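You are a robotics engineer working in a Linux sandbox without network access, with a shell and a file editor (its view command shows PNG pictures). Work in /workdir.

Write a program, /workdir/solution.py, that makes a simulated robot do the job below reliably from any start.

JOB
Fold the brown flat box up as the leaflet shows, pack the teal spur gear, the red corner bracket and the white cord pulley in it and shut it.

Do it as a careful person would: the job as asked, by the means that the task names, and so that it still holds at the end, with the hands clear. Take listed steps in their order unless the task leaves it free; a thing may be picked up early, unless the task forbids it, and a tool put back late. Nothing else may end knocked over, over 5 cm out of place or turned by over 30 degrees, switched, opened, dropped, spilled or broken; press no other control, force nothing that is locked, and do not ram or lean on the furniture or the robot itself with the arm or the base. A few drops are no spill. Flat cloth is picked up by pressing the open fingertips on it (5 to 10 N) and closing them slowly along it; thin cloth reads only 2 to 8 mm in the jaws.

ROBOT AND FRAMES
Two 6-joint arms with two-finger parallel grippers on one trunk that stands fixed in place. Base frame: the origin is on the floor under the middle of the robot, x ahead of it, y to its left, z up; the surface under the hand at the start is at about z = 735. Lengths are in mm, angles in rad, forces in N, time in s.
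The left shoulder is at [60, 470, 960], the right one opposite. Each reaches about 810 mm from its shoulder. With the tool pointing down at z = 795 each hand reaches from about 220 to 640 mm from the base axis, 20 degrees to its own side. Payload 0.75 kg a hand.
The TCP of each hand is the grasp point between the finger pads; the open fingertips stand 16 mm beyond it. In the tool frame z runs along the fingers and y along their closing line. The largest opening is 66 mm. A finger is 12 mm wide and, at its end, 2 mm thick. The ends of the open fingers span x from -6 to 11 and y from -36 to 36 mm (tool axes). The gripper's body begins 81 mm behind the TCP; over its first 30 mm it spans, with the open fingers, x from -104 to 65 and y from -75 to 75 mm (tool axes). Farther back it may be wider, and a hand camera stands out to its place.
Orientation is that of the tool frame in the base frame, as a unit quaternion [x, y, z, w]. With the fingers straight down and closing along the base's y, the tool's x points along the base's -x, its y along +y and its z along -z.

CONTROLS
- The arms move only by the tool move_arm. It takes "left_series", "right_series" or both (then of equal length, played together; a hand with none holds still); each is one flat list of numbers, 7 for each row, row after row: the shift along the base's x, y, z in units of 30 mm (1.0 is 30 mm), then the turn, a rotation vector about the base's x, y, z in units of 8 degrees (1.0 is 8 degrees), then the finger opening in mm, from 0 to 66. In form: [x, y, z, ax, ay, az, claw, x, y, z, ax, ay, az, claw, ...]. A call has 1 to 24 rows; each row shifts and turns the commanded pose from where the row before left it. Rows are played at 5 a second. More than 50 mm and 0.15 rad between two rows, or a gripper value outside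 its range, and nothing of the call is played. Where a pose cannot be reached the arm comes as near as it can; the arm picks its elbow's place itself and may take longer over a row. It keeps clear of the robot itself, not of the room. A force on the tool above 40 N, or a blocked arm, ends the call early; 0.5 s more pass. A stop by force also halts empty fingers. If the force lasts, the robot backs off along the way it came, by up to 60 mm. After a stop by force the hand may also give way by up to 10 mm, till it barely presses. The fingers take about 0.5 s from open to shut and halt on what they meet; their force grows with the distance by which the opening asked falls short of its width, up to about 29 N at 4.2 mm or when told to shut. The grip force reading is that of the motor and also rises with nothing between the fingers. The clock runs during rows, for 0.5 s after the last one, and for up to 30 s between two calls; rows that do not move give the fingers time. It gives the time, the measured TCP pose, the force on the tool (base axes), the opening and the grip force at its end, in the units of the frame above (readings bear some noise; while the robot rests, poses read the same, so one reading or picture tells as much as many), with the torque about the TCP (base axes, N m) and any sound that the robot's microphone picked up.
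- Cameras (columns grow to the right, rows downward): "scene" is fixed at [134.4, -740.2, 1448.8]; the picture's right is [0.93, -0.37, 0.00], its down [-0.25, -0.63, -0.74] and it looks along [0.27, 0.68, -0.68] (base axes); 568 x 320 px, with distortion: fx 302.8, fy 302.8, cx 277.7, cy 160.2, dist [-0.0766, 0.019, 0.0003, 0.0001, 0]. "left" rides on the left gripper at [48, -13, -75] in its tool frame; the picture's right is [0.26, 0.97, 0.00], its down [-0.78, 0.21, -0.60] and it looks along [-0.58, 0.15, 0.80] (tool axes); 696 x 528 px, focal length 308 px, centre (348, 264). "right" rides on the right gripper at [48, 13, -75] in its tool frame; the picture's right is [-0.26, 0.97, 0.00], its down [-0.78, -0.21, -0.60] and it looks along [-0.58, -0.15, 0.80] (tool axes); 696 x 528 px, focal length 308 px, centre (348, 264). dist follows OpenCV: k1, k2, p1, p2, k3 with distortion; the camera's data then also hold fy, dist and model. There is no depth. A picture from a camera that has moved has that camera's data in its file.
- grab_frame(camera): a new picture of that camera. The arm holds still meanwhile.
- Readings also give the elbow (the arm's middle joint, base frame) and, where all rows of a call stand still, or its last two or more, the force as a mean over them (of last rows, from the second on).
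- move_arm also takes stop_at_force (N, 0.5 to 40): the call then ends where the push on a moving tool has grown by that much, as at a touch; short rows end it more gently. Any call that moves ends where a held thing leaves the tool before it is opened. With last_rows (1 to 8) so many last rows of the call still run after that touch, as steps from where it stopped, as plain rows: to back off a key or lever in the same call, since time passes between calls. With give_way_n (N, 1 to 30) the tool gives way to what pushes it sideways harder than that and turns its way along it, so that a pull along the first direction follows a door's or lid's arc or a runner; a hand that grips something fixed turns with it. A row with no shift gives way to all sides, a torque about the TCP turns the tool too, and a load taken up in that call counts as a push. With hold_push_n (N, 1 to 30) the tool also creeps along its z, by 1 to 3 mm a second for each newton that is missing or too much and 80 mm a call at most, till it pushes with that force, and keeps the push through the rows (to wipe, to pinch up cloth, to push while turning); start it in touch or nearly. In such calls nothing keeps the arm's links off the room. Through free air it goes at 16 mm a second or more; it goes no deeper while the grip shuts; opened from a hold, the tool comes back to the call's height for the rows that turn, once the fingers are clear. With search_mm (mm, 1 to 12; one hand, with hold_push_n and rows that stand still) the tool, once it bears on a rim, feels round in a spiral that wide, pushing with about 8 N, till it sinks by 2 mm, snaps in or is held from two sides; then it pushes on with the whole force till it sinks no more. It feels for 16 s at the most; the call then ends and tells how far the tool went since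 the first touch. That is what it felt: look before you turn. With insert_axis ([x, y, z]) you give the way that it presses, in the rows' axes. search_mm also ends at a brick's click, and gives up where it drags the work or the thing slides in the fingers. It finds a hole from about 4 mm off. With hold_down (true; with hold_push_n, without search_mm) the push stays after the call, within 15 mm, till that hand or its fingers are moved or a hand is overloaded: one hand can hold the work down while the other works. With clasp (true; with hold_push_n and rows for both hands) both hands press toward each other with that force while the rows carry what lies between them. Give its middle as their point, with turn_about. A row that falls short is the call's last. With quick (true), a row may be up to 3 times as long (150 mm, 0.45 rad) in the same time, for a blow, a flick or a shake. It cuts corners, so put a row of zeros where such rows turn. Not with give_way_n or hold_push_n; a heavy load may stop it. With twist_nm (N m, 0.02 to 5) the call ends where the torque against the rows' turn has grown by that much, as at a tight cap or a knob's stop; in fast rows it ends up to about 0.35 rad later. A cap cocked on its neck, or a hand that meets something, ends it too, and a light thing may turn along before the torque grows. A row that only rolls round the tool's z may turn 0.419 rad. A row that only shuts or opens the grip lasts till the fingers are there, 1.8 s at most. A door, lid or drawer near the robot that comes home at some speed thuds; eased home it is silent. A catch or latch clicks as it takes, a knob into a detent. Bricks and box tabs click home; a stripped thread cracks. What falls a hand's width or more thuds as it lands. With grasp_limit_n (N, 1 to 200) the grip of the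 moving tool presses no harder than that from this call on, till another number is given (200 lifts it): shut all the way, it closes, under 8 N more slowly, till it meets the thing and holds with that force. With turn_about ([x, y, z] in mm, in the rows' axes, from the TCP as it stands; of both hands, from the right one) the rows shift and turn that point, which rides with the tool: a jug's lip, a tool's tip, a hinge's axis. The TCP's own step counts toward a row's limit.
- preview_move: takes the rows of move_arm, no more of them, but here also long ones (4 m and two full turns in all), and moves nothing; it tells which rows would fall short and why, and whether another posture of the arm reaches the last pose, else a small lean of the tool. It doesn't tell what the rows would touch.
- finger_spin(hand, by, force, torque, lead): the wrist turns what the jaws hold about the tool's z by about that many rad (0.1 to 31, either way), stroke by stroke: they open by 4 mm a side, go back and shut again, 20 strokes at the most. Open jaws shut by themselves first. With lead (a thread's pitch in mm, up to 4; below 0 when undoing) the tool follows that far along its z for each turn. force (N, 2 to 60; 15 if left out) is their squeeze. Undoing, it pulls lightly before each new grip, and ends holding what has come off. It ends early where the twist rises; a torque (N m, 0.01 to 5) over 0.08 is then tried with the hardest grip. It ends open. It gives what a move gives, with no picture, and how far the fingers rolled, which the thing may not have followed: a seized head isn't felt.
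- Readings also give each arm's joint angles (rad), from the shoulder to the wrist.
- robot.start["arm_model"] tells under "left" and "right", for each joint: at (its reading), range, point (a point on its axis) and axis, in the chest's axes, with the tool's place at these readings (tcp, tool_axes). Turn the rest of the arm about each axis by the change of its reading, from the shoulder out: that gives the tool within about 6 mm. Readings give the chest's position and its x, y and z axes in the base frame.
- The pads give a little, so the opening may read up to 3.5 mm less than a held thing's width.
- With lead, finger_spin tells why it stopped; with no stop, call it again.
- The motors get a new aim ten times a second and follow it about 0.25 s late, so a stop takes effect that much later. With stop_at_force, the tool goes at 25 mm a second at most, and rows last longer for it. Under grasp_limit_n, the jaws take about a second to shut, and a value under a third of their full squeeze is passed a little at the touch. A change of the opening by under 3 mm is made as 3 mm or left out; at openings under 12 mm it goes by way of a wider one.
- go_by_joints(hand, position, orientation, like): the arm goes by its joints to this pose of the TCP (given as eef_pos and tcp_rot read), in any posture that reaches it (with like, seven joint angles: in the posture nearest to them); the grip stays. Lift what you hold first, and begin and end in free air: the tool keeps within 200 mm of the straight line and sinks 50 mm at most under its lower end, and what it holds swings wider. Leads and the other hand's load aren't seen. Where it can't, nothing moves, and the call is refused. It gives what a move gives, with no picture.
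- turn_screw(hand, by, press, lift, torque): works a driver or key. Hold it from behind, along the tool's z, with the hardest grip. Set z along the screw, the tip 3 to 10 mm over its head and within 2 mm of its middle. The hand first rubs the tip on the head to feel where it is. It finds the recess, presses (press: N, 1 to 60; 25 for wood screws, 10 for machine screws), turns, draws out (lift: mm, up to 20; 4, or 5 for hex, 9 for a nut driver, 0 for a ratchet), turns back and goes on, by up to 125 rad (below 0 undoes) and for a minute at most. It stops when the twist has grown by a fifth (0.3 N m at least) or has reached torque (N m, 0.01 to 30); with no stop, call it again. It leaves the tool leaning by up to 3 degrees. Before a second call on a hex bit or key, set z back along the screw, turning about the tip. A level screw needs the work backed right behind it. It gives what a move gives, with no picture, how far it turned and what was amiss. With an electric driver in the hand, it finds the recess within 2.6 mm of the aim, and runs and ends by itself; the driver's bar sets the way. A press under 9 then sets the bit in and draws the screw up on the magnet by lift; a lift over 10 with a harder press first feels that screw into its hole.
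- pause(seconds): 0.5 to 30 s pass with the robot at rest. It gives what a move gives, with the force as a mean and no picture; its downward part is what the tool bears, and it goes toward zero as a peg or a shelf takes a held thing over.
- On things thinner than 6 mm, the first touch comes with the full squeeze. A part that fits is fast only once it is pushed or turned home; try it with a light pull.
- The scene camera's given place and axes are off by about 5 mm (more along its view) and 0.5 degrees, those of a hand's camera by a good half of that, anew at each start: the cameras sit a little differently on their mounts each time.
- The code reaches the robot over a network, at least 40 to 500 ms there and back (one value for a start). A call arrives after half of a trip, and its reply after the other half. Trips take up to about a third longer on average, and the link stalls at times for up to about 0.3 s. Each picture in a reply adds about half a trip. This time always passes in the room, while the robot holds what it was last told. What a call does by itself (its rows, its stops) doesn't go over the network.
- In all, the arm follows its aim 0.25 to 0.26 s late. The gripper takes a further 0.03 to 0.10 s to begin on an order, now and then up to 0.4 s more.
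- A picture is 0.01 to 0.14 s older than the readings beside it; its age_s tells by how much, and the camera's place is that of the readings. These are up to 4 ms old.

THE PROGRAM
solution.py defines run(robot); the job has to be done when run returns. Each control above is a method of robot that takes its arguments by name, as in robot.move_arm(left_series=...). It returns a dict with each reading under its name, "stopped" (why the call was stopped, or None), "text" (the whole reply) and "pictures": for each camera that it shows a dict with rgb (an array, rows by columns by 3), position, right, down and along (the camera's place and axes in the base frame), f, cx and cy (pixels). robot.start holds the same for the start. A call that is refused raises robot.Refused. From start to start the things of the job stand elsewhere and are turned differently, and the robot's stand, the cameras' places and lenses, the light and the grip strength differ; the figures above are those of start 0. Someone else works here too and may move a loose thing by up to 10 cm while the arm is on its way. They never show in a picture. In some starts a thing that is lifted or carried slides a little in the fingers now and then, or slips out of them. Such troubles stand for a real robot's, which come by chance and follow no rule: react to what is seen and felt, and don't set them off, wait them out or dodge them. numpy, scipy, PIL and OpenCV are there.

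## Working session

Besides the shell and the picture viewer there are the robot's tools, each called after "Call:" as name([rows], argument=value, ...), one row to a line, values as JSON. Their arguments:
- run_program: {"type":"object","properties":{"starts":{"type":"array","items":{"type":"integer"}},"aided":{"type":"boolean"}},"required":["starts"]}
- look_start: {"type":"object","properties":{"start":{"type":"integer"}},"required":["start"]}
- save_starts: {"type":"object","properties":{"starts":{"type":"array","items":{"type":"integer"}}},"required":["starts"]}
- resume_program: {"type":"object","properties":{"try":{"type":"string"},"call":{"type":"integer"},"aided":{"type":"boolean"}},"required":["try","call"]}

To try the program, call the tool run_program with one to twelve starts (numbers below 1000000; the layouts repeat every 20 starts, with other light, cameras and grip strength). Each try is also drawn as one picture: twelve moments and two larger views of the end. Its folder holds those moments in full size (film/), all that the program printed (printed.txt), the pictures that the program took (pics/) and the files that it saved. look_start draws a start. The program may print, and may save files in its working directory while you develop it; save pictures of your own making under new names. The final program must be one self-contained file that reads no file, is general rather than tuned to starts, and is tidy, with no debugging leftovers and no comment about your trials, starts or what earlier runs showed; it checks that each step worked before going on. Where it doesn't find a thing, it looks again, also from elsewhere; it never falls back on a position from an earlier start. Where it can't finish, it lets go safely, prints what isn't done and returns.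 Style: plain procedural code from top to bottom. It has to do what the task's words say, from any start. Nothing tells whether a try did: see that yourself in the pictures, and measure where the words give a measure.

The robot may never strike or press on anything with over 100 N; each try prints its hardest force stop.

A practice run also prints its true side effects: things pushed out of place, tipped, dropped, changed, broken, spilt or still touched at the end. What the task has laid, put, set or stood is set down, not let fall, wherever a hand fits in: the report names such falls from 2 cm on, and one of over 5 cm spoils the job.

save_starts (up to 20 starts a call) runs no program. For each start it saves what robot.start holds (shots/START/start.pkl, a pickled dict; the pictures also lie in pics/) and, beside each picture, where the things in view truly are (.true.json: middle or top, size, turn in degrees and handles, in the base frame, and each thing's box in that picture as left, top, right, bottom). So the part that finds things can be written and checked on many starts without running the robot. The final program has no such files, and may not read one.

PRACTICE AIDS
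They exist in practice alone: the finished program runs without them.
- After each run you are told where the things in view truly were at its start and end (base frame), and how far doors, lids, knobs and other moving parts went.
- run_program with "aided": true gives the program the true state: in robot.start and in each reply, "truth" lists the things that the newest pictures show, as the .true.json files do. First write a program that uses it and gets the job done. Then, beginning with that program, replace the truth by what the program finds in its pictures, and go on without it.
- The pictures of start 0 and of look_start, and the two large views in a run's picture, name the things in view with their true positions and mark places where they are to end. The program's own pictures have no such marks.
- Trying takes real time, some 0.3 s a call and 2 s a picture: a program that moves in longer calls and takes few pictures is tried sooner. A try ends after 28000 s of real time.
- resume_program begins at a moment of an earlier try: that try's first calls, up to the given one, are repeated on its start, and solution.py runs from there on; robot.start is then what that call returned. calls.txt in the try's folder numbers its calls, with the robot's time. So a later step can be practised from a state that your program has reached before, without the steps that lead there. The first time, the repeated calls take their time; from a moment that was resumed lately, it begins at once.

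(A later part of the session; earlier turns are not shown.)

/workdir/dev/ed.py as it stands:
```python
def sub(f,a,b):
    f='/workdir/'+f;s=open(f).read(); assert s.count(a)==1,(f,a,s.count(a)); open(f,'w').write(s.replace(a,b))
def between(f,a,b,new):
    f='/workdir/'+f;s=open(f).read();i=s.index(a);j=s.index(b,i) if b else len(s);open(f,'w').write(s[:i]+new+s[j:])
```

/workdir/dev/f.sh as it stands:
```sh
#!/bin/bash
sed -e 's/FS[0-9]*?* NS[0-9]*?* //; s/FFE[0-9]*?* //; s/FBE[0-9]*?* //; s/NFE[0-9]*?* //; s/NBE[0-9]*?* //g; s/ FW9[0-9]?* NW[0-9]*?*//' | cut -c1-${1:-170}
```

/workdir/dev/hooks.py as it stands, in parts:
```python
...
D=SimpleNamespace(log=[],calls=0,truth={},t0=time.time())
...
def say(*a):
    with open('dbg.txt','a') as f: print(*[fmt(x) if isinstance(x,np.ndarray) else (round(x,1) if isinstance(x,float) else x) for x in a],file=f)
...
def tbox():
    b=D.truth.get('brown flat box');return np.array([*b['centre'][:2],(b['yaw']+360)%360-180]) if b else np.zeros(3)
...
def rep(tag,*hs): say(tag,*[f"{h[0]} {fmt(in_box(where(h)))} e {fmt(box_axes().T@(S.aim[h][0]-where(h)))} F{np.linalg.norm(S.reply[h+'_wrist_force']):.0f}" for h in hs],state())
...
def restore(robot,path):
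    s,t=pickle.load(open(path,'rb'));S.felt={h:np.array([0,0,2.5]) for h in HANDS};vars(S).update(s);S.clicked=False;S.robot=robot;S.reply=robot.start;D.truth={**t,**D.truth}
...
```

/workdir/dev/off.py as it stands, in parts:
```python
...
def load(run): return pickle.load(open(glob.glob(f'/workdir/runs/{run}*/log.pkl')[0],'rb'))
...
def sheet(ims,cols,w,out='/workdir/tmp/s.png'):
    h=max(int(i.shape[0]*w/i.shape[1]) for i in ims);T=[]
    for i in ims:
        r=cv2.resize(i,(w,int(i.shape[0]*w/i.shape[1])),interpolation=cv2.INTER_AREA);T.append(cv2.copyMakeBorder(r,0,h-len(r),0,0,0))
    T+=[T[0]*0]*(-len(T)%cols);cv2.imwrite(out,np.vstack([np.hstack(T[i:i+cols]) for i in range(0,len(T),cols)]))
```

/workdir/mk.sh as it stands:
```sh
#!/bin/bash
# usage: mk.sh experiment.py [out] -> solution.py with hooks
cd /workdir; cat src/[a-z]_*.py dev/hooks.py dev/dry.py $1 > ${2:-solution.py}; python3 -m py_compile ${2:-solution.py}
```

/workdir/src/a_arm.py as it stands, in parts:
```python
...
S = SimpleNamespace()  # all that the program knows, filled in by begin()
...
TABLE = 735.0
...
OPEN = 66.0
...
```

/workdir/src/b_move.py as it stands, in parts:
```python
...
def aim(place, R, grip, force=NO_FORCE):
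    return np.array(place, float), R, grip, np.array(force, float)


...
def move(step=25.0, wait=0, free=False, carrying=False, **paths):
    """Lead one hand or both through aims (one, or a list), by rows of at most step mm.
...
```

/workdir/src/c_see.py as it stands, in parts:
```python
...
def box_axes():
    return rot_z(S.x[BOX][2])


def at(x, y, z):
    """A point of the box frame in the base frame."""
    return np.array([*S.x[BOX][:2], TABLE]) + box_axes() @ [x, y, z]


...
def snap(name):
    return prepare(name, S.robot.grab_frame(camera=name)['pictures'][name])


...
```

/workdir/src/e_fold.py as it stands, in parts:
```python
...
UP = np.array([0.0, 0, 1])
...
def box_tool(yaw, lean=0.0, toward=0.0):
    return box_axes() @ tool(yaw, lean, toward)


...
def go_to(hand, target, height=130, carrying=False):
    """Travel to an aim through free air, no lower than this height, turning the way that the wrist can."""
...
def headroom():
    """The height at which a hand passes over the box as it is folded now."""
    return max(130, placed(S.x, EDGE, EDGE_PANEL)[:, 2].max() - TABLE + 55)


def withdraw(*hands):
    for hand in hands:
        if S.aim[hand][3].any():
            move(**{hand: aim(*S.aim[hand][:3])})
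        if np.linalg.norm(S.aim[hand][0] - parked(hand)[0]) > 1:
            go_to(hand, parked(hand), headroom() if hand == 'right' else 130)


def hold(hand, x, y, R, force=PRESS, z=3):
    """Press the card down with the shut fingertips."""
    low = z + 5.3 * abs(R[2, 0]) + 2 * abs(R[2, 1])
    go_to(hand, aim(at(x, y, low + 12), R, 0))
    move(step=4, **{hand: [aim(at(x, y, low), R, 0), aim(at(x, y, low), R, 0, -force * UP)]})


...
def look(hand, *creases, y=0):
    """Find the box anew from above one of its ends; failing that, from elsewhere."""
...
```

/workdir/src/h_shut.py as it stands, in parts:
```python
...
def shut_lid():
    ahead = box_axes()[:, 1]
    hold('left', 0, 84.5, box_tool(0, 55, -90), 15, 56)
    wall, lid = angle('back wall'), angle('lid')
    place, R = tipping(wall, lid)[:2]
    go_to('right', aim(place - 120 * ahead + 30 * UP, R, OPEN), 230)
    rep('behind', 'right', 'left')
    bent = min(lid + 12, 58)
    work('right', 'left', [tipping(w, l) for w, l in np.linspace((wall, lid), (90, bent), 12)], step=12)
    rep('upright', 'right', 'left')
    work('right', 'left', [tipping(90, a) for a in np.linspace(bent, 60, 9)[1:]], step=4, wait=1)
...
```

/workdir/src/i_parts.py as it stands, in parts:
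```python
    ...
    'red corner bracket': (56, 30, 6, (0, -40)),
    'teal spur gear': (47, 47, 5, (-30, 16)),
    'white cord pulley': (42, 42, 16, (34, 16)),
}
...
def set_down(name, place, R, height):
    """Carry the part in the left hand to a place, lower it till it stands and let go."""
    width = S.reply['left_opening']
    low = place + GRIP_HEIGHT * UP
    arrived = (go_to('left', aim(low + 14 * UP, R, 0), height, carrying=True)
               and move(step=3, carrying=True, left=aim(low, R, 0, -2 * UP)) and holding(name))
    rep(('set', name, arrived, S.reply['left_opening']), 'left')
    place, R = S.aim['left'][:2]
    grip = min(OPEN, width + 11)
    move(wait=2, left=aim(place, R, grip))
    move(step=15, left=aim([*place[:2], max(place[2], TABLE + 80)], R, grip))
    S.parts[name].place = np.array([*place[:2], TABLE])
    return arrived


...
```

View /workdir/tmp/s.png

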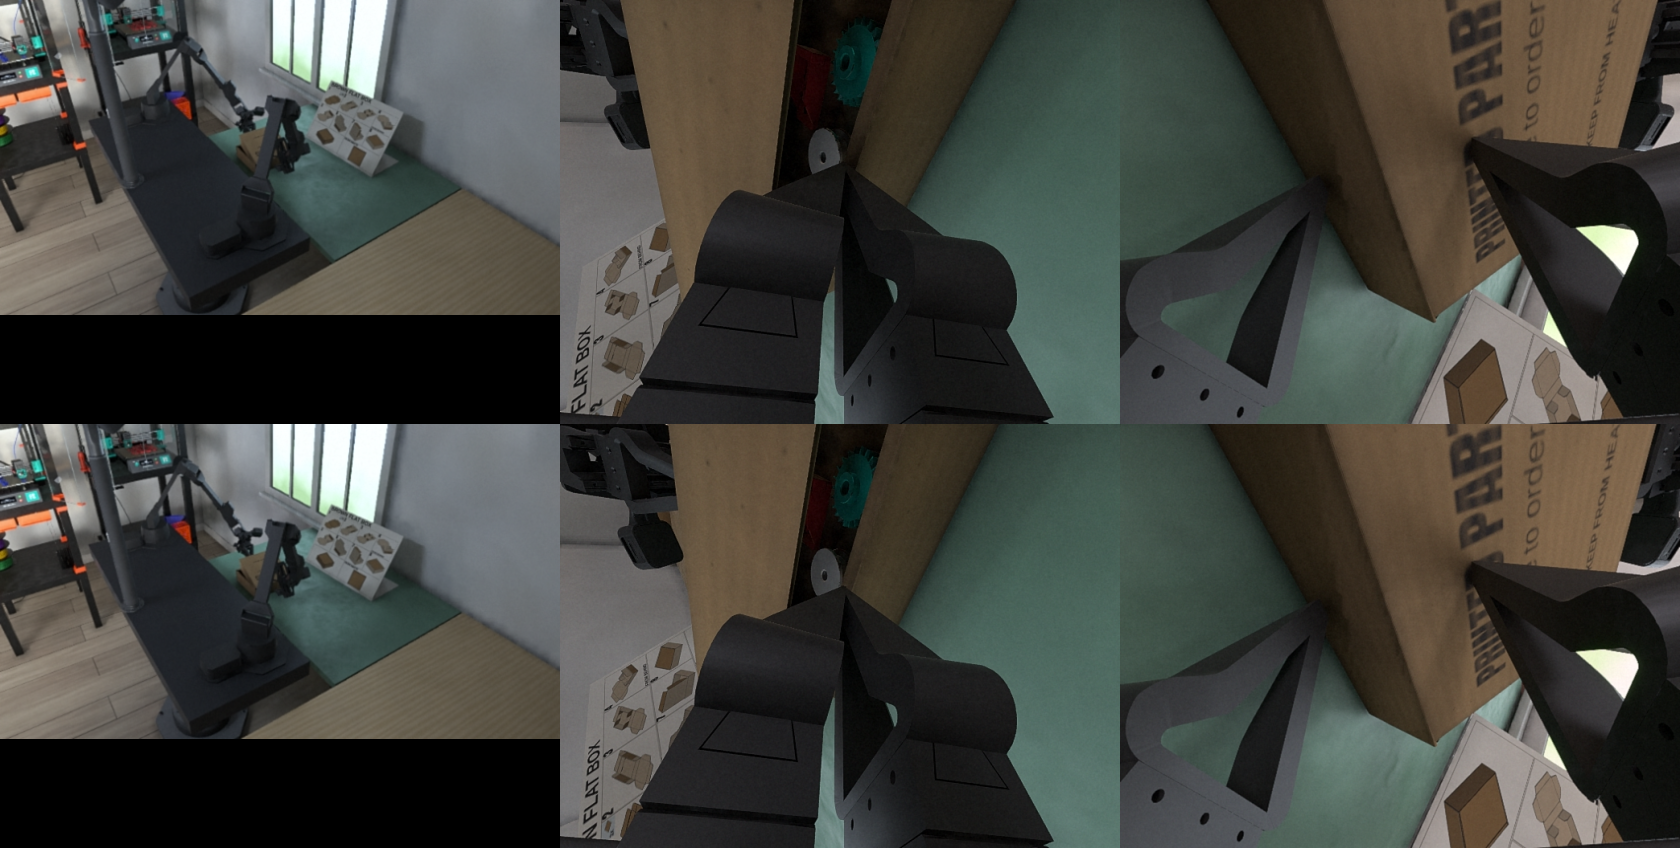

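```bash
cd /workdir && cat > dev/x15.py <<'E'
def main(robot):
    restore(robot,'/workdir/runs/052_start4/cp_s8.pkl');D.verbose=False
    look('left', y=20)
    for Y in (84.5,84.5,86,87.5,83,81.5,80,78.5,77,74,70,85,84,89):
        ahead = box_axes()[:, 1];b0=tbox()
        hold('left', 0, Y, box_tool(0, 55, -90), 15, 56)
        place, R,g,f = S.aim['left']
        for s in (-2.5,2.5,0): move(wait=3,left=aim(place,R,0,f+s*ahead))
        rep(('on',Y),'left')
        move(step=8, left=[aim(place + y * ahead + z * UP, R, 0) for y, z in ((0, 0), (3, 7), (3, 7), (60, 22))])
        rep(('off',Y),'left')
        if abs(tbox()-b0).max()>2:
            snap('left');snap('scene');move(left=aim(place+60*ahead+100*UP,R,0));rep('up','left');look('left',y=20)
E
./mk.sh dev/x15.py
```

```text
(no output)
```

Call:
resume_program(try="052_start4", call=467, aided=true)

```text
start 4: the program crashed; ended at 1202 s after 24 calls; force stops 0; side effects: order box roll is still touched; picture: runs/055_start4/film.png
truly, at the start (base frame, mm): brown flat box middle [474.0, -172.0, 736.0], turned 160.0 degrees; teal spur gear middle [355.0, 204.0, 743.0], turned 53.0 degrees; brown flat box inside top [473.0, -174.0, 738.0], turned 160.0 degrees; red corner bracket middle [306.0, 21.0, 743.0], turned 19.0 degrees; white cord pulley middle [537.0, 82.0, 743.0], turned 159.0 degrees; brown flat box back wall middle [434.0, -279.0, 736.0], turned to -0.0 degrees (shut 90.0, open 0.0); brown flat box right back ear middle [324.0, -237.0, 736.0], turned to 0.0 degrees (shut 90.0, open 0.0); brown flat box right side middle [363.0, -131.0, 736.0], turned to 0.0 degrees (shut 90.0, open 0.0); brown flat box lid middle [397.0, -380.0, 736.0], turned to 0.0 degrees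 (shut 90.0, open 0.0); brown flat box left back ear middle [545.0, -319.0, 736.0], turned to 0.0 degrees (shut 90.0, open 0.0); brown flat box right lid wing middle [295.0, -345.0, 736.0], turned to 0.0 degrees (shut 90.0, open 0.0); brown flat box left side middle [585.0, -214.0, 736.0], turned to 0.0 degrees (shut 90.0, open 0.0); brown flat box left lid wing middle [496.0, -421.0, 736.0], turned to 0.0 degrees (shut 90.0, open 0.0); brown flat box front wall middle [514.0, -66.0, 736.0], turned to -0.0 degrees (shut 90.0, open 0.0); brown flat box right front ear middle [403.0, -26.0, 736.0], turned to -0.0 degrees (shut 90.0, open 0.0); brown flat box wall top middle [524.0, -38.0, 736.0], turned to -0.0 degrees (shut 90.0, open 0.0)
truly, at the end (base frame, mm): brown flat box middle [337.0, 360.0, 878.0], turned 172.0 degrees; teal spur gear middle [302.0, 336.0, 799.0], turned 124.0 degrees; brown flat box inside top [337.0, 358.0, 877.0], turned 172.0 degrees; red corner bracket middle [320.0, 255.0, 770.0], turned -8.0 degrees; white cord pulley middle [272.0, 246.0, 743.0], turned -154.0 degrees; brown flat box wall top middle [287.0, 340.0, 962.0], turned to 76.8 degrees (shut 90.0, open 0.0); brown flat box inner wall middle [295.0, 362.0, 952.0], turned to 102.2 degrees (shut 90.0, open 0.0); brown flat box front wall middle [293.0, 366.0, 957.0], turned to 89.6 degrees (shut 90.0, open 0.0); brown flat box right side middle [250.0, 346.0, 840.0], turned to 89.2 degrees (shut 90.0, open 0.0); brown flat box left side middle [409.0, 324.0, 930.0], turned to 89.3 degrees (shut 90.0, open 0.0); brown flat box right back ear middle [312.0, 311.0, 784.0], turned to 86.8 degrees (shut 90.0, open 0.0); brown flat box left back ear middle [420.0, 297.0, 846.0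], turned to 86.8 degrees (shut 90.0, open 0.0); brown flat box back wall middle [375.0, 303.0, 798.0], turned to 52.2 degrees (shut 90.0, open 0.0); brown flat box left lid wing middle [431.0, 183.0, 844.0], turned to 98.0 degrees (shut 90.0, open 0.0); brown flat box right lid wing middle [284.0, 203.0, 760.0], turned to 95.2 degrees (shut 90.0, open 0.0); brown flat box lid middle [368.0, 196.0, 785.0], turned to 15.5 degrees (shut 90.0, open 0.0)
truly, parts that move: brown flat box back wall turns from 90 (shut) to 0 (open) degrees: -0 at the start, -0 to 61.8 on the way, 52.2 at the end; brown flat box right back ear turns from 90 (shut) to 0 (open) degrees: 0 at the start, 0 to 87.6 on the way, 86.8 at the end; brown flat box right side turns from 90 (shut) to 0 (open) degrees: 0 at the start, 0 to 89.4 on the way, 89.2 at the end; brown flat box lid turns from 90 (shut) to 0 (open) degrees: 0 at the start, 0 to 16.1 on the way, 15.5 at the end; brown flat box left back ear turns from 90 (shut) to 0 (open) degrees: 0 at the start, 0 to 87.6 on the way, 86.8 at the end; brown flat box right lid wing turns from 90 (shut) to 0 (open) degrees: 0 at the start, 0 to 97.4 on the way, 95.2 at the end; brown flat box left side turns from 90 (shut) to 0 (open) degrees: 0 at the start, 0 to 89.4 on the way, 89.3 at the end; brown flat box left lid wing turns from 90 (shut) to 0 (open) degrees: 0 at the start, 0 to 98.1 on the way, 98 at the end
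Traceback (most recent call last):
  File "solution.py", line 1633, in run
    try: main(Spy(robot))
         ~~~~^^^^^^^^^^^^
  File "solution.py", line 1749, in main
    snap('left');snap('scene');move(left=aim(place+60*ahead+100*UP,R,0));rep('up','left');look('left',y=20)
                                                                                          ~~~~^^^^^^^^^^^^^
  File "solution.py", line 910, in look
    raise LookupError('the box is not to be found')
LookupError: the box is not to be found
```

```bash
cd /workdir && dev/f.sh < runs/055_start4/dbg.txt; cat > tmp/a.py <<'E'
exec(open('dev/off.py').read())
L=load('055_start4')
sheet([np.ascontiguousarray(e['pic']['rgb'][...,::-1]) for e in L[1:3]],2,800)
E
python3 tmp/a.py
```

```text
look left True 75 E[369.5,-20.9,-0.7 FW90 WT90 IW90 BW38 L17 FL58] T[369,-25,-1 FS89 NS89 FFE90? FBE87 NFE90? FW90 WT91 IW88 BW39? L15 FW98 NW97 FL56]
('on', 84.5) l 1.5,81.7,55.2 e -1.5,2.8,2.5 F19 T[369,-25,-1 FW90 WT91 IW88 BW39 L15 FL56]
('off', 84.5) l 0.1,142.7,79.2 e -0.1,1.8,0.4 F10 T[370,43,-1 tilt8 FW90 WT91 IW88 BW38 L15 FL56]
up l 1.5,142.8,157.2 e -1.5,1.7,0.4 F7 T[372,73,-1 tilt30 FW90 WT77 IW102 BW33 L14 FL56]
look left False 22 E[369.5,-20.9,-0.7 FW90 WT90 IW90 BW38 L17 FL58] T[441,39,-67 tilt68 FS89 NS89 FFE90? FBE86 NFE90? FW90 WT75 IW104 BW49 L14 FW98 NW97 FL56?]
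look left False 20 E[369.5,-20.9,-0.7 FW90 WT90 IW90 BW38 L17 FL58] T[404,85,-34 tilt77 FS89 NS89 FFE90? FBE88 NFE90? FW90 WT75 IW104 BW62 L13 FW98 NW95 FL56]
look right False 0 E[369.5,-20.9,-0.7 FW90 WT90 IW90 BW38 L17 FL58] T[338,355,-6 tilt72 FS89 NS89 FFE90? FBE86 NFE90? FW90 WT77 IW102 BW49 L16 FW98 NW95 FL56?]
look left False 15 E[369.5,-20.9,-0.7 FW90 WT90 IW90 BW38 L17 FL58] T[428,69,-54 tilt76 FS89 NS89 FFE90? FBE88 NFE90? FW90 WT77 IW102 BW60 L14 FW98 NW95 FL56?]
real 145 calls 24
```

View /workdir/tmp/s.png

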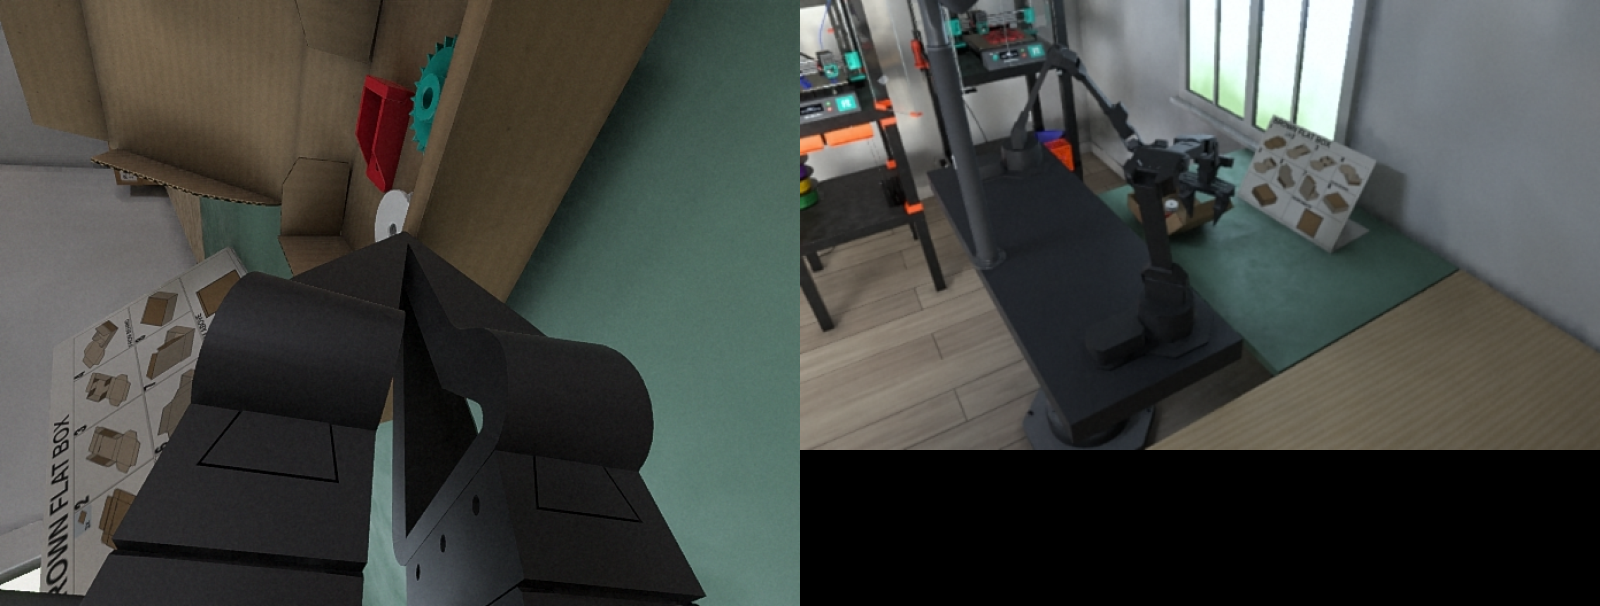

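```bash
cd /workdir
cat > dev/x15.py <<'E'
def main(robot):
    restore(robot,'/workdir/runs/052_start4/cp_s8.pkl');D.verbose=False
    look('left', y=20)
    def freed(h,b0,place,R):
        if abs(tbox()-b0).max()>2 or D.truth['brown flat box'].get('tilt'):
            say('STUCK');move(left=aim(place,R,0)) if h=='left' else move(right=aim(place,R,0))
            move(wait=3,**{h:aim(place,R,40)});move(step=8,**{h:aim(place+25*UP,R,40)});rep('opened',h)
            if D.truth['brown flat box'].get('tilt'): raise SystemExit
            withdraw(h);look('left',y=20)
    for Y in (72,70,74,76,68,78,80,82,84):
        ahead = box_axes()[:, 1];b0=tbox()
        hold('left', 0, Y, box_tool(0, 64, -90), 16, 56)
        place, R,g,f = S.aim['left']
        for s in (-2.5,2.5,0): move(wait=3,left=aim(place,R,0,f+s*ahead))
        rep(('on',Y),'left')
        move(step=8, left=[aim(place + y * ahead + z * UP, R, 0) for y, z in ((0, 0), (2, 4), (2, 4), (60, 14))])
        rep(('off',Y),'left');freed('left',b0,place,R)
    withdraw('left')
    for Y in (81.5,83,84.5,80,78.5,86,77,87.5,82,79):
        b0=tbox();top, R = at(-62, Y, 57), box_tool(90, 22, 35)
        go_to('right',aim(top+18*UP,R,0),headroom());move(free=True,right=aim(top+9*UP,R,0))
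        move(step=4, right=[aim(top, R, 0, -force * UP) for force in (0, 8)])
        move(wait=8,right=aim(top,R,0,-23*UP));rep(('r on',Y),'right')
        move(right=aim(top,R,0));move(right=aim(top+20*UP,R,0));rep(('r off',Y),'right');freed('right',b0,top,R)
    withdraw('right')
E
./mk.sh dev/x15.py; cat dry.sh; sed -n 1,200p dev/dry.py | head -70
```

```text
#!/bin/bash
cd /workdir; ./mk.sh $1 tmp/dryrun.py && shift && python3 tmp/dryrun.py "$@"
# clearance checks (used in real runs and in dry runs)
BODY={'rail':((-22,22),(-75,75),(-111,-81)),'motor':((-28,28),(-30,30),(-228,-111)),'d405':((-106,-22),(-23,23),(-135,-81)),'cam':((22,66),(-24,24),(-111,-70))}
def gboxes(grip):
    B=dict(BODY)
    for s in (1,-1):
        for i,(d0,d1) in enumerate(((0,24),(24,48),(48,72),(72,96))):
            d=(d0+d1)/2;ys=sorted((s*grip/2,s*(grip/2+2+.43*d)))
            B[f'f{i}{s}']=((max(-24,-1.9-.4*d),8.7+.2*d),tuple(ys),(15.3-d1,15.3-d0))
    return B
_gc={}
def gpoints(grip):
    g=round(grip/4)*4
    if g not in _gc:
        P=[];N=[];B=gboxes(g)
        for n,b in B.items():
            ax=[np.linspace(lo,hi,int((hi-lo)/14)+2) for lo,hi in b]
            p=np.stack(np.meshgrid(*ax,indexing='ij'),-1).reshape(-1,3);a=np.array(b)
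            p=p[((p==a[:,0])|(p==a[:,1])).sum(1)>=2];P.append(p);N+=[n]*len(p)
        _gc[g]=(np.vstack(P),np.array(N),np.array(list(B.values())),list(B))
    return _gc[g]
def boxdist(p,B):
    d=np.maximum(B[None,:,:,0]-p[:,None],p[:,None]-B[None,:,:,1]);return np.linalg.norm(np.maximum(d,0),axis=2)+np.minimum(d.max(2),0)
CL={}
def note(k,v,info=''):
    if k not in CL or v<CL[k][0]: CL[k]=(v,info)
def clearance(st):
    W={}
    for h,(q,grip) in st.items():
        tcp,R=true_tool(h,q,S.x);P,N,B,BN=gpoints(grip);pts=chain(h,q)[2]
        arm=pts[2]+np.linspace(0,1,12)[:,None]*(pts[3]-pts[2]);W[h]=(tcp,R,P@R.T+tcp,N,B,BN,arm)
        note(h[0]+'bend',(q[2]-.196)*100);note(h[0]+'q4',q[4]*100);note(h[0]+'lim',min((q-JOINT_MIN)[[0,1,3,5]].min(),(JOINT_MAX-q).min())*100)
        w=W[h][2];body=np.array([n[0]!='f' for n in N])
        d=boxdist(w,np.array([[[-500,176],[-600,600],[0,833]]]))[:,0];note('plate',d.min(),h[0]+N[d.argmin()])
        z=w[body,2]-TABLE;note('table',z.min(),h[0]+N[body][z.argmin()])
        E=(placed(S.x,EDGE,EDGE_PANEL)-tcp)@R;d=boxdist(E,B[:4]);i,j=np.unravel_index(d.argmin(),d.shape);note('card',d[i,j],h[0]+BN[j]+'/'+abbr(NAMES[EDGE_PANEL[i]]))
    for a,b in (('left','right'),('right','left')):
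        d=boxdist((W[a][2]-W[b][0])@W[b][1],W[b][4]);i,j=np.unravel_index(d.argmin(),d.shape);note('hands',d[i,j],f'{a[0]}{W[a][3][i]}/{W[b][5][j]}')
        d=boxdist((W[a][6]-W[b][0])@W[b][1],W[b][4])-35;note('hands',d.min(),a[0]+'arm')
def clear_report(tag):
    lim=dict(lbend=75,rbend=75,lq4=45,rq4=45,llim=15,rlim=15,plate=25,table=20,card=15,hands=40)
    say('CL',tag,*[f'{k}={v:.0f}{"("+i+")" if i else ""}' for k,(v,i) in CL.items() if v<lim[k]]);CL.clear()
D.rows={h:[] for h in HANDS};D.cur={}
_row_for=row_for
def row_for(hand,target):
    r=_row_for(hand,target);D.rows[hand].append((S.angles[hand].copy(),target[2]));return r
_move=move
def move(*a,**k):
    for h in HANDS: D.cur[h]=(S.angles[h].copy(),S.aim[h][2]);D.rows[h]=[]
    r=_move(*a,**k)
    if D.check:
        for i in range(max(len(v) for v in D.rows.values())): clearance({h:(D.rows[h][i] if D.rows[h] else D.cur[h]) for h in HANDS})
    return r
D.check=False
class Fake:
    Refused=Exception
    def __init__(s): s.t=0;s.g={h:66 for h in HANDS};s.start=s.reading({'left':np.array([.469,.155,1.665,0,1.342,.466]),'right':np.array([.469,.155,1.665,0,1.342,.466])})
    def reading(s,q):
        r={'stopped':None,'time_s':s.t,'text':''}
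        for h in HANDS:
            tcp,R=chain(h,q[h])[:2];r[h+'_eef_pos']=tcp;r[h+'_tcp_rot']=Rotation.from_matrix(R).as_quat();r[h+'_opening']=max(5.5,s.g[h]);r['heard']='click'
            r[h+'_grip_force']=0;r[h+'_wrist_force']=r[h+'_ft_torque']=np.zeros(3)
        return r
    def move_arm(s,grasp_limit_n=0,**k): s.g.update({n[:-7]:v[-1] for n,v in k.items()});s.t+=.8+len(next(iter(k.values())))/35;return s.reading(S.angles)
    def pause(s,seconds): s.t+=seconds;return s.reading(S.angles)
def dry(box):
    global say,snap,fit,rep,learn_lag,checkpoint
    say=lambda *a:print(*[fmt(x) if isinstance(x,np.ndarray) else x for x in a]);snap=fit=rep=learn_lag=checkpoint=lambda *a,**k:None
    begin(Fake());S.x[BOX]=np.array(box)*[1,1,DEG];move(left=parked('left'),right=parked('right'));D.check=True
def margin(st,fingers=()):
    "worst normalised margin of a static two-hand pose; st: hand->(tip,R,grip)"
```

Call:
resume_program(try="052_start4", call=467, aided=true)

```text
start 4: the program ran to its end; ended at 1248 s after 48 calls; force stops 0; side effects: order box roll is still touched; picture: runs/056_start4/film.png
truly, at the start (base frame, mm): brown flat box middle [474.0, -172.0, 736.0], turned 160.0 degrees; teal spur gear middle [355.0, 204.0, 743.0], turned 53.0 degrees; brown flat box inside top [473.0, -174.0, 738.0], turned 160.0 degrees; red corner bracket middle [306.0, 21.0, 743.0], turned 19.0 degrees; white cord pulley middle [537.0, 82.0, 743.0], turned 159.0 degrees; brown flat box back wall middle [434.0, -279.0, 736.0], turned to -0.0 degrees (shut 90.0, open 0.0); brown flat box right back ear middle [324.0, -237.0, 736.0], turned to 0.0 degrees (shut 90.0, open 0.0); brown flat box right side middle [363.0, -131.0, 736.0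], turned to 0.0 degrees (shut 90.0, open 0.0); brown flat box lid middle [397.0, -380.0, 736.0], turned to 0.0 degrees (shut 90.0, open 0.0); brown flat box left back ear middle [545.0, -319.0, 736.0], turned to 0.0 degrees (shut 90.0, open 0.0); brown flat box right lid wing middle [295.0, -345.0, 736.0], turned to 0.0 degrees (shut 90.0, open 0.0); brown flat box left side middle [585.0, -214.0, 736.0], turned to 0.0 degrees (shut 90.0, open 0.0); brown flat box left lid wing middle [496.0, -421.0, 736.0], turned to 0.0 degrees (shut 90.0, open 0.0); brown flat box front wall middle [514.0, -66.0, 736.0], turned to -0.0 degrees (shut 90.0, open 0.0); brown flat box right front ear middle [403.0, -26.0, 736.0], turned to -0.0 degrees (shut 90.0, open 0.0); brown flat box wall top middle [524.0, -38.0, 736.0], turned to -0.0 degrees (shut 90.0, open 0.0)
truly, at the end (base frame, mm): brown flat box middle [368.0, -17.0, 741.0], turned 179.0 degrees; teal spur gear middle [335.0, 0.0, 751.0], turned 34.0 degrees; brown flat box inside top [368.0, -19.0, 742.0], turned 179.0 degrees; red corner bracket middle [366.0, -55.0, 749.0], turned -1.0 degrees; white cord pulley middle [399.0, -2.0, 751.0], turned 105.0 degrees; brown flat box wall top middle [369.0, 64.0, 797.0], turned to 88.5 degrees (shut 90.0, open 0.0); brown flat box front wall middle [369.0, 68.0, 771.0], turned to 89.5 degrees (shut 90.0, open 0.0); brown flat box inner wall middle [369.0, 61.0, 771.0], turned to 90.7 degrees (shut 90.0, open 0.0); brown flat box lid flap middle [363.0, -247.0, 912.0], turned to 56.4 degrees (shut 90.0, open 0.0); brown flat box left side middle [459.0, -21.0, 767.0], turned to 89.4 degrees (shut 90.0, open 0.0); brown flat box right side middle [276.0, -17.0, 767.0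], turned to 89.4 degrees (shut 90.0, open 0.0); brown flat box right lid wing middle [280.0, -185.0, 845.0], turned to 97.4 degrees (shut 90.0, open 0.0); brown flat box left back ear middle [428.0, -105.0, 763.0], turned to 86.6 degrees (shut 90.0, open 0.0); brown flat box right back ear middle [303.0, -102.0, 763.0], turned to 86.3 degrees (shut 90.0, open 0.0); brown flat box lid middle [364.0, -200.0, 829.0], turned to 14.5 degrees (shut 90.0, open 0.0); brown flat box back wall middle [365.0, -126.0, 752.0], turned to 37.7 degrees (shut 90.0, open 0.0)
truly, parts that move: brown flat box back wall turns from 90 (shut) to 0 (open) degrees: -0 at the start, -0 to 39.2 on the way, 37.7 at the end; brown flat box right back ear turns from 90 (shut) to 0 (open) degrees: 0 at the start, 0 to 86.3 on the way, 86.3 at the end; brown flat box right side turns from 90 (shut) to 0 (open) degrees: 0 at the start, 0 to 89.4 on the way, 89.4 at the end; brown flat box lid turns from 90 (shut) to 0 (open) degrees: 0 at the start, 0 to 14.7 on the way, 14.5 at the end; brown flat box left back ear turns from 90 (shut) to 0 (open) degrees: 0 at the start, 0 to 86.7 on the way, 86.6 at the end; brown flat box right lid wing turns from 90 (shut) to 0 (open) degrees: 0 at the start, 0 to 97.4 on the way, 97.4 at the end; brown flat box left side turns from 90 (shut) to 0 (open) degrees: 0 at the start, 0 to 89.5 on the way, 89.4 at the end; brown flat box left lid wing turns from 90 (shut) to 0 (open) degrees: 0 at the start, 0 to 98.1 on the way, 98.1 at the end
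```

```bash
cd /workdir && dev/f.sh 130 < runs/056_start4/dbg.txt
```

```text
look left True 73 E[369.5,-21.0,-0.6 FW90 WT90 IW90 BW38 L17 FL58] T[369,-25,-1 FS89 NS89 FFE90? FBE87 NFE90? FW90 WT91 IW88 BW39?
('on', 72) l -0.4,68.7,54.7 e 0.4,3.3,3.1 F20 T[369,-25,-1 FW90 WT91 IW88 BW39 L15 FL56]
('off', 72) l 0.2,131.4,71.7 e -0.2,0.6,0.1 F10 T[369,-25,-1 FW90 WT91 IW88 BW39? L15 FL56]
('on', 70) l 1.3,68.1,54.9 e -1.3,1.9,2.9 F21 T[370,-25,-1 FW90 WT91 IW88 BW39 L15 FL56]
('off', 70) l 0.3,128.0,71.6 e -0.3,2.0,0.2 F10 T[370,-26,-1 FW90 WT91 IW88 BW39? L15 FL56]
('on', 74) l 1.3,71.7,54.7 e -1.3,2.3,3.1 F22 T[370,-26,-1 FW90 WT91 IW88 BW39 L15 FL56]
('off', 74) l 0.4,132.3,71.2 e -0.4,1.7,0.6 F10 T[370,-26,-1 FW90 WT91 IW88 BW39? L15 FL56]
('on', 76) l 0.3,73.6,55.2 e -0.3,2.4,2.6 F25 T[370,-26,-1 FW90 WT91 IW88 BW39 L15 FL56]
('off', 76) l 0.3,134.6,72.3 e -0.3,1.4,-0.5 F10 T[370,-27,-1 FW90 WT91 IW88 BW39? L15 FL56]
('on', 68) l 0.9,66.1,54.7 e -0.9,1.9,3.1 F22 T[370,-27,-1 FW90 WT91 IW88 BW39 L15 FL56]
('off', 68) l 0.1,126.6,72.2 e -0.1,1.4,-0.4 F10 T[370,-27,-2 FW90 WT91 IW88 BW39? L15 FL56]
('on', 78) l 0.1,74.8,55.4 e -0.1,3.2,2.4 F20 T[370,-27,-2 FW90 WT91 IW88 BW39 L15 FL56]
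('off', 78) l 1.0,137.2,71.9 e -1.0,0.8,-0.1 F10 T[371,-27,-2 FW90 WT91 IW88 BW39? L15 FL56]
('on', 80) l 0.2,76.9,55.0 e -0.2,3.1,2.8 F21 T[371,-27,-2 FW90 WT91 IW88 BW39 L15 FL56]
('off', 80) l -0.5,137.9,70.3 e 0.5,2.1,1.5 F11 T[372,37,-1 tilt5 FW89 WT87 IW92 BW39 L15 FL56]
STUCK
opened l -3.5,76.0,82.3 e 3.5,4.0,0.5 F11 T[368,-17,-1 tilt3 FW90 WT88 IW91 BW38 L14 FL56]
real 155 calls 48
```

```bash
cd /workdir && python3 - <<'E'
exec(open('dev/ed.py').read())
sub('src/h_shut.py',"hold('left', 0, 84.5, box_tool(0, 55, -90), 15, 56)","hold('left', 0, 71, box_tool(0, 66, -90), 16, 56)  # the finger's side lies on the front wall, its tip is clear")
sub('src/h_shut.py',"((0, 0), (3, 7), (3, 7), (60, 22))","((0, 0), (3, 4), (3, 4), (75, 14))")
sub('src/i_parts.py',"""    grip = min(OPEN, width + 11)
    move(wait=2, left=aim(place, R, grip))
    move(step=15, left=aim([*place[:2], max(place[2], TABLE + 80)], R, grip))
""","""    grip = min(OPEN, width + 22)
    move(wait=2, left=aim(place, R, grip))
    move(step=4, left=aim(place + 20 * UP, R, grip))
    move(step=15, left=aim([*place[:2], max(place[2] + 20, TABLE + 80)], R, grip))
""")
sub('src/i_parts.py',"(-30, 16)","(-29, 16)")
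sub('src/i_parts.py',"(34, 16)","(31, 16)")
s=open('dev/x15.py').read()
i=s.index("    for Y in (72,70");j=s.index("    for Y in (81.5")
open('dev/x15.py','w').write(s[:i]+s[j:])
E
./mk.sh dev/x15.py
```

```text
(no output)
```

Call:
resume_program(try="052_start4", call=467, aided=true)

```text
start 4: the program ran to its end; ended at 1327 s after 84 calls; force stops 0; side effects: none; picture: runs/057_start4/film.png
truly, at the start (base frame, mm): brown flat box middle [474.0, -172.0, 736.0], turned 160.0 degrees; teal spur gear middle [355.0, 204.0, 743.0], turned 53.0 degrees; brown flat box inside top [473.0, -174.0, 738.0], turned 160.0 degrees; red corner bracket middle [306.0, 21.0, 743.0], turned 19.0 degrees; white cord pulley middle [537.0, 82.0, 743.0], turned 159.0 degrees; brown flat box back wall middle [434.0, -279.0, 736.0], turned to -0.0 degrees (shut 90.0, open 0.0); brown flat box right back ear middle [324.0, -237.0, 736.0], turned to 0.0 degrees (shut 90.0, open 0.0); brown flat box right side middle [363.0, -131.0, 736.0], turned to 0.0 degrees (shut 90.0, open 0.0); brown flat box lid middle [397.0, -380.0, 736.0], turned to 0.0 degrees (shut 90.0, open 0.0); brown flat box left back ear middle [545.0, -319.0, 736.0], turned to 0.0 degrees (shut 90.0, open 0.0); brown flat box right lid wing middle [295.0, -345.0, 736.0], turned to 0.0 degrees (shut 90.0, open 0.0); brown flat box left side middle [585.0, -214.0, 736.0], turned to 0.0 degrees (shut 90.0, open 0.0); brown flat box left lid wing middle [496.0, -421.0, 736.0], turned to 0.0 degrees (shut 90.0, open 0.0); brown flat box front wall middle [514.0, -66.0, 736.0], turned to -0.0 degrees (shut 90.0, open 0.0); brown flat box right front ear middle [403.0, -26.0, 736.0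], turned to -0.0 degrees (shut 90.0, open 0.0); brown flat box wall top middle [524.0, -38.0, 736.0], turned to -0.0 degrees (shut 90.0, open 0.0)
truly, at the end (base frame, mm): brown flat box middle [341.0, -13.0, 737.0], turned 175.0 degrees; teal spur gear middle [311.0, 6.0, 747.0], turned 31.0 degrees; brown flat box inside top [341.0, -15.0, 738.0], turned 175.0 degrees; red corner bracket middle [340.0, -50.0, 747.0], turned -5.0 degrees; white cord pulley middle [378.0, 2.0, 746.0], turned 103.0 degrees; brown flat box lid flap middle [320.0, -247.0, 908.0], turned to 56.3 degrees (shut 90.0, open 0.0); brown flat box right lid wing middle [242.0, -178.0, 843.0], turned to 97.3 degrees (shut 90.0, open 0.0); brown flat box lid middle [325.0, -198.0, 826.0], turned to 14.0 degrees (shut 90.0, open 0.0); brown flat box left lid wing middle [409.0, -193.0, 843.0], turned to 98.0 degrees (shut 90.0, open 0.0); brown flat box back wall middle [331.0, -122.0, 751.0], turned to 33.8 degrees (shut 90.0, open 0.0); brown flat box right back ear middle [271.0, -93.0, 763.0], turned to 86.3 degrees (shut 90.0, open 0.0); brown flat box wall top middle [348.0, 70.0, 789.0], turned to 94.8 degrees (shut 90.0, open 0.0); brown flat box left back ear middle [395.0, -103.0, 763.0], turned to 86.5 degrees (shut 90.0, open 0.0); brown flat box front wall middle [348.0, 73.0, 763.0], turned to 89.5 degrees (shut 90.0, open 0.0); brown flat box inner wall middle [348.0, 66.0, 763.0], turned to 84.4 degrees (shut 90.0, open 0.0); brown flat box right side middle [249.0, -5.0, 763.0], turned to 89.8 degrees (shut 90.0, open 0.0)
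truly, parts that move: brown flat box back wall turns from 90 (shut) to 0 (open) degrees: -0 at the start, -0 to 39.2 on the way, 33.8 at the end; brown flat box right back ear turns from 90 (shut) to 0 (open) degrees: 0 at the start, 0 to 86.3 on the way, 86.3 at the end; brown flat box right side turns from 90 (shut) to 0 (open) degrees: 0 at the start, 0 to 89.8 on the way, 89.8 at the end; brown flat box lid turns from 90 (shut) to 0 (open) degrees: 0 at the start, 0 to 14.7 on the way, 14 at the end; brown flat box left back ear turns from 90 (shut) to 0 (open) degrees: 0 at the start, 0 to 86.7 on the way, 86.5 at the end; brown flat box right lid wing turns from 90 (shut) to 0 (open) degrees: 0 at the start, 0 to 97.4 on the way, 97.3 at the end; brown flat box left side turns from 90 (shut) to 0 (open) degrees: 0 at the start, 0 to 89.8 on the way, 89.8 at the end; brown flat box left lid wing turns from 90 (shut) to 0 (open) degrees: 0 at the start, 0 to 98.1 on the way, 98 at the end
```

```bash
cd /workdir && dev/f.sh 110 < runs/057_start4/dbg.txt
```

```text
look left True 74 E[369.5,-21.0,-0.6 FW90 WT90 IW90 BW38 L17 FL58] T[369,-25,-1 FS89 NS89 FFE90? FBE87 NFE90? 
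('r on', 81.5) r -62.2,81.3,56.7 e 0.2,0.2,0.3 F32 T[369,-24,-2 tilt1 FW89 WT93 IW86 BW39 L15 FL56?]
('r off', 81.5) r -63.3,82.6,77.3 e 1.3,-1.1,-0.3 F6 T[370,-22,-2 FW90 WT94 IW85 BW36 L14 FL56?]
STUCK
opened r -60.3,81.5,81.8 e -1.7,0.0,0.2 F5 T[359,-19,-1 FW90 WT94 IW85 BW36 L14 FL56?]
look left True 70 E[358.9,-15.2,-0.4 FW90 WT90 IW90 BW38 L17 FL58] T[359,-19,-1 FS90 NS90 FFE90? FBE87 NFE90? 
('r on', 83) r -62.9,84.4,57.7 e 0.9,-1.4,-0.7 F32 T[359,-18,-1 FW90 WT95 IW84 BW36 L14 FL56?]
('r off', 83) r -64.4,84.9,76.7 e 2.4,-1.9,0.3 F5 T[359,-18,-1 FW90 WT95 IW84 BW36 L14 FL56?]
('r on', 84.5) r -63.0,86.3,58.1 e 1.0,-1.8,-1.1 F32 T[359,-18,-1 FW90 WT95 IW84 BW36 L14 FL56?]
('r off', 84.5) r -64.4,86.4,77.4 e 2.4,-1.9,-0.4 F5 T[359,-18,-1 FW90 WT95 IW84 BW36 L14 FL56?]
('r on', 80) r -61.6,79.7,56.6 e -0.4,0.3,0.4 F33 T[359,-18,-1 FW90 WT95 IW84 BW36 L14 FL56?]
('r off', 80) r -61.2,80.3,77.2 e -0.8,-0.3,-0.2 F5 T[359,-17,-2 FW90 WT95 IW84 BW36 L14 FL56?]
('r on', 78.5) r -62.1,78.8,56.0 e 0.1,-0.3,1.0 F30 T[360,-17,-2 FW90 WT95 IW84 BW36 L14 FL56?]
('r off', 78.5) r -62.0,78.3,77.1 e -0.0,0.2,-0.1 F5 T[360,-17,-2 FW90 WT95 IW84 BW36 L14 FL56?]
('r on', 86) r -62.9,86.6,57.2 e 0.9,-0.6,-0.2 F32 T[360,-17,-2 tilt1 FW90 WT95 IW84 BW36 L14 FL56?]
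('r off', 86) r -62.9,86.8,78.4 e 0.9,-0.8,-1.4 F6 T[359,-15,-3 FW90 WT95 IW84 BW36 L14 FL56?]
('r on', 77) r -68.2,52.9,11.4 e 6.2,24.1,45.6 F4 T[341,-15,-4 FW90 WT95 IW84 BW34 L14 FL56?]
('r off', 77) r -57.1,77.6,78.1 e -4.9,-0.6,-1.1 F5 T[341,-15,-4 FW90 WT95 IW84 BW34 L14 FL56?]
STUCK
opened r -58.3,76.7,82.2 e -3.7,0.3,-0.2 F6 T[341,-15,-4 FW90 WT95 IW84 BW34 L14 FL56?]
look left True 66 E[340.6,-12.0,-3.4 FW89 WT90 IW90 BW38 L17 FL57] T[341,-15,-4 FS90 NS90 FFE90? FBE86 NFE90? 
  ! 68 None right hand out of reach, approached as far as the arm can: row 3 (row 3: the arm would meet the ro
('r on', 87.5) r -63.3,88.1,58.4 e 1.3,-0.6,-1.4 F24 T[341,-15,-4 FW90 WT95 IW84 BW34 L14 FL56?]
('r off', 87.5) r -60.8,98.6,92.9 e -1.2,-11.1,-15.9 F6 T[341,-14,-4 FW90 WT95 IW84 BW34 L14 FL56?]
  lag miss right -2.7,-8.5,-12.6 -1.5,0.8,-0.0
  ! 74 None right hand out of reach, approached as far as the arm can: row 5 (row 5: the arm would meet the ro
('r on', 82) r -61.4,79.9,56.5 e -0.6,2.1,0.5 F26 T[341,-14,-4 FW90 WT95 IW84 BW34 L14 FL56?]
('r off', 82) r -60.3,83.7,85.4 e -1.7,-1.7,-8.4 F4 T[341,-14,-4 FW90 WT95 IW84 BW34 L14 FL56?]
  lag miss right -1.0,-1.6,-9.8 -0.8,0.2,-0.1
  ! 80 None right hand out of reach, approached as far as the arm can: row 5 (row 5: the arm would meet the ro
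('r on', 79) r -60.9,76.5,53.9 e -1.1,2.5,3.1 F24 T[341,-14,-4 FW90 WT95 IW84 BW34 L14 FL56?]
('r off', 79) r -59.1,86.2,83.8 e -2.9,-7.2,-6.8 F5 T[341,-13,-5 FW90 WT95 IW84 BW34 L14 FL56?]
  lag miss right -2.2,-5.9,-9.0 -0.3,1.4,-0.5
real 191 calls 84
```

```bash
cd /workdir && grep -H "^('set', .*False\|thud" runs/04[5-9]_start*/dbg.txt runs/05[12]_start*/dbg.txt | cut -c1-200; echo; for r in runs/05[12]_start*; do awk -v r=$r '/STEP [0-9]/{s=$3} /left the tool/{if(s!=5)print r,s,substr($0,1,90)}' $r/dbg.txt; done; echo; grep -h "^('gripped'" runs/05[12]_start*/dbg.txt | awk '{print int($2)}' | sort -n | uniq -c | tr '\n' ' '; echo; for r in runs/05[12]_start*; do awk -v r=$r "/^\('gripped'/{g=\$2+0} /^\('set'/{match(\$0,/[0-9.]+\) l/);w=substr(\$0,RSTART,RLENGTH-3)+0; if(w-g>0.8||g-w>0.8)print r,g,w}" $r/dbg.txt; done; grep -h ^packed runs/052_start*/dbg.txt | cut -c1-170 | head -12
```

```text
runs/052_start17/dbg.txt:  ! 64 None heard: thud

runs/051_start1 7   ! 342 stopped in row 6 (right hand): the held thing left the tool; the commanded pose is
runs/051_start10 7   ! 342 stopped in row 6 (right hand): the held thing left the tool; the commanded pose is
runs/051_start10 7   ! 343 stopped in row 3 (right hand): the held thing left the tool; the commanded pose is
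runs/051_start3 7   ! 356 stopped in row 6 (right hand): the held thing left the tool; the commanded pose is
runs/051_start5 7   ! 347 stopped in row 6 (right hand): the held thing left the tool; the commanded pose is
runs/051_start6 7   ! 355 stopped in row 6 (right hand): the held thing left the tool; the commanded pose is
runs/051_start6 7   ! 382 stopped in row 6 (right hand): the held thing left the tool; the commanded pose is
runs/051_start7 7   ! 342 stopped in row 6 (right hand): the held thing left the tool; the commanded pose is
runs/051_start9 7   ! 348 stopped in row 6 (right hand): the held thing left the tool; the commanded pose is
runs/051_start9 7   ! 349 stopped in row 2 (right hand): the held thing left the tool; the commanded pose is
runs/051_start9 7   ! 376 stopped in row 6 (right hand): the held thing left the tool; the commanded pose is
runs/052_start0 7   ! 354 stopped in row 6 (right hand): the held thing left the tool; the commanded pose is
runs/052_start0 7   ! 382 stopped in row 6 (right hand): the held thing left the tool; the commanded pose is
runs/052_start12 7   ! 324 stopped in row 6 (right hand): the held thing left the tool; the commanded pose is
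runs/052_start14 7   ! 388 stopped in row 6 (right hand): the held thing left the tool; the commanded pose is
runs/052_start15 7   ! 358 stopped in row 6 (right hand): the held thing left the tool; the commanded pose is
runs/052_start15 7   ! 385 stopped in row 6 (right hand): the held thing left the tool; the commanded pose is
runs/052_start18 7   ! 380 stopped in row 6 (right hand): the held thing left the tool; the commanded pose is
runs/052_start18 7   ! 407 stopped in row 6 (right hand): the held thing left the tool; the commanded pose is
runs/052_start19 7   ! 372 stopped in row 6 (right hand): the held thing left the tool; the commanded pose is
runs/052_start2 7   ! 357 stopped in row 6 (right hand): the held thing left the tool; the commanded pose is
runs/052_start4 7   ! 365 stopped in row 6 (right hand): the held thing left the tool; the commanded pose is
runs/052_start4 7   ! 392 stopped in row 6 (right hand): the held thing left the tool; the commanded pose is
runs/052_start7 7   ! 339 stopped in row 6 (right hand): the held thing left the tool; the commanded pose is
runs/052_start7 7   ! 366 stopped in row 6 (right hand): the held thing left the tool; the commanded pose is

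     26 29      21 39      10 40      32 45       1 54       5 55 
packed brac 365.8,-75.9 14 T[365.0, -70.0, 746.0] | gear 335.3,-21.3 0 T[336.0, -18.0, 746.0] | pull 403.6,-21.1 4 T[403.0, -19.0, 746.0] T[369,-34,-2 FS89? NS89 FFE90? F
packed brac 372.3,-63.4 13 T[373.0, -64.0, 746.0] | gear 342.5,-5.0 1 T[344.0, -8.0, 746.0] | pull 409.8,-9.0 6 T[411.0, -15.0, 746.0] T[375,-27,-3 FS89? NS89? FFE90? FBE
packed brac 370.0,-60.5 13 T[366.0, -50.0, 746.0] | gear 343.3,-1.7 2 T[340.0, 6.0, 746.0] | pull 408.5,-5.0 5 T[404.0, 0.0, 746.0] T[372,-12,-2 FS89? NS89? FFE90? FBE86 
packed brac 373.1,-62.5 4 T[374.0, -60.0, 746.0] | gear 341.6,-6.2 1 T[343.0, -2.0, 746.0] | pull 410.5,-3.1 6 T[411.0, -1.0, 746.0] T[379,-17,0 FS89? NS89? FFE90? FBE87 
packed brac 365.5,-50.0 15 T[367.0, -44.0, 746.0] | gear 331.7,8.8 8 T[335.0, 12.0, 746.0] | pull 398.1,7.3 5 T[400.0, 9.0, 746.0] T[369,-6,2 FS89? NS89? FFE90? FBE87 NFE
packed brac 377.2,-63.9 12 T[384.0, -52.0, 746.0] | gear 346.6,-9.8 4 T[355.0, 0.0, 746.0] | pull 412.8,-13.7 5 T[420.0, -7.0, 746.0] T[387,-18,-1 FS89? NS89? FFE90? FBE8
packed brac 365.4,-60.1 13 T[366.0, -56.0, 746.0] | gear 335.4,-2.9 9 T[336.0, -1.0, 746.0] | pull 403.4,-3.0 4 T[402.0, -3.0, 746.0] T[371,-18,-1 FS89? NS89? FFE90? FBE8
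packed brac 363.5,-56.9 13 T[365.0, -53.0, 746.0] | gear 333.2,-0.6 4 T[335.0, 1.0, 746.0] | pull 397.4,-3.1 5 T[399.0, -5.0, 746.0] T[369,-16,-1 FS89? NS89? FFE90? FBE87
packed brac 367.2,-60.7 5 T[369.0, -62.0, 746.0] | gear 337.3,-2.0 10 T[341.0, -2.0, 746.0] | pull 402.4,-3.0 4 T[405.0, -6.0, 746.0] T[373,-19,-2 FS89? NS89? FFE90? FBE8
packed brac 368.0,-62.9 14 T[367.0, -62.0, 746.0] | gear 337.7,-6.7 7 T[337.0, -8.0, 746.0] | pull 401.0,-5.3 7 T[401.0, -10.0, 746.0] T[369,-25,-1 FS89? NS89? FFE90? FBE
packed brac 371.6,-54.1 13 T[368.0, -53.0, 746.0] | gear 342.0,0.7 8 T[340.0, -1.0, 746.0] | pull 406.9,-4.6 6 T[404.0, -10.0, 746.0] T[373,-18,-2 FS89? NS89? FFE90? FBE8
```

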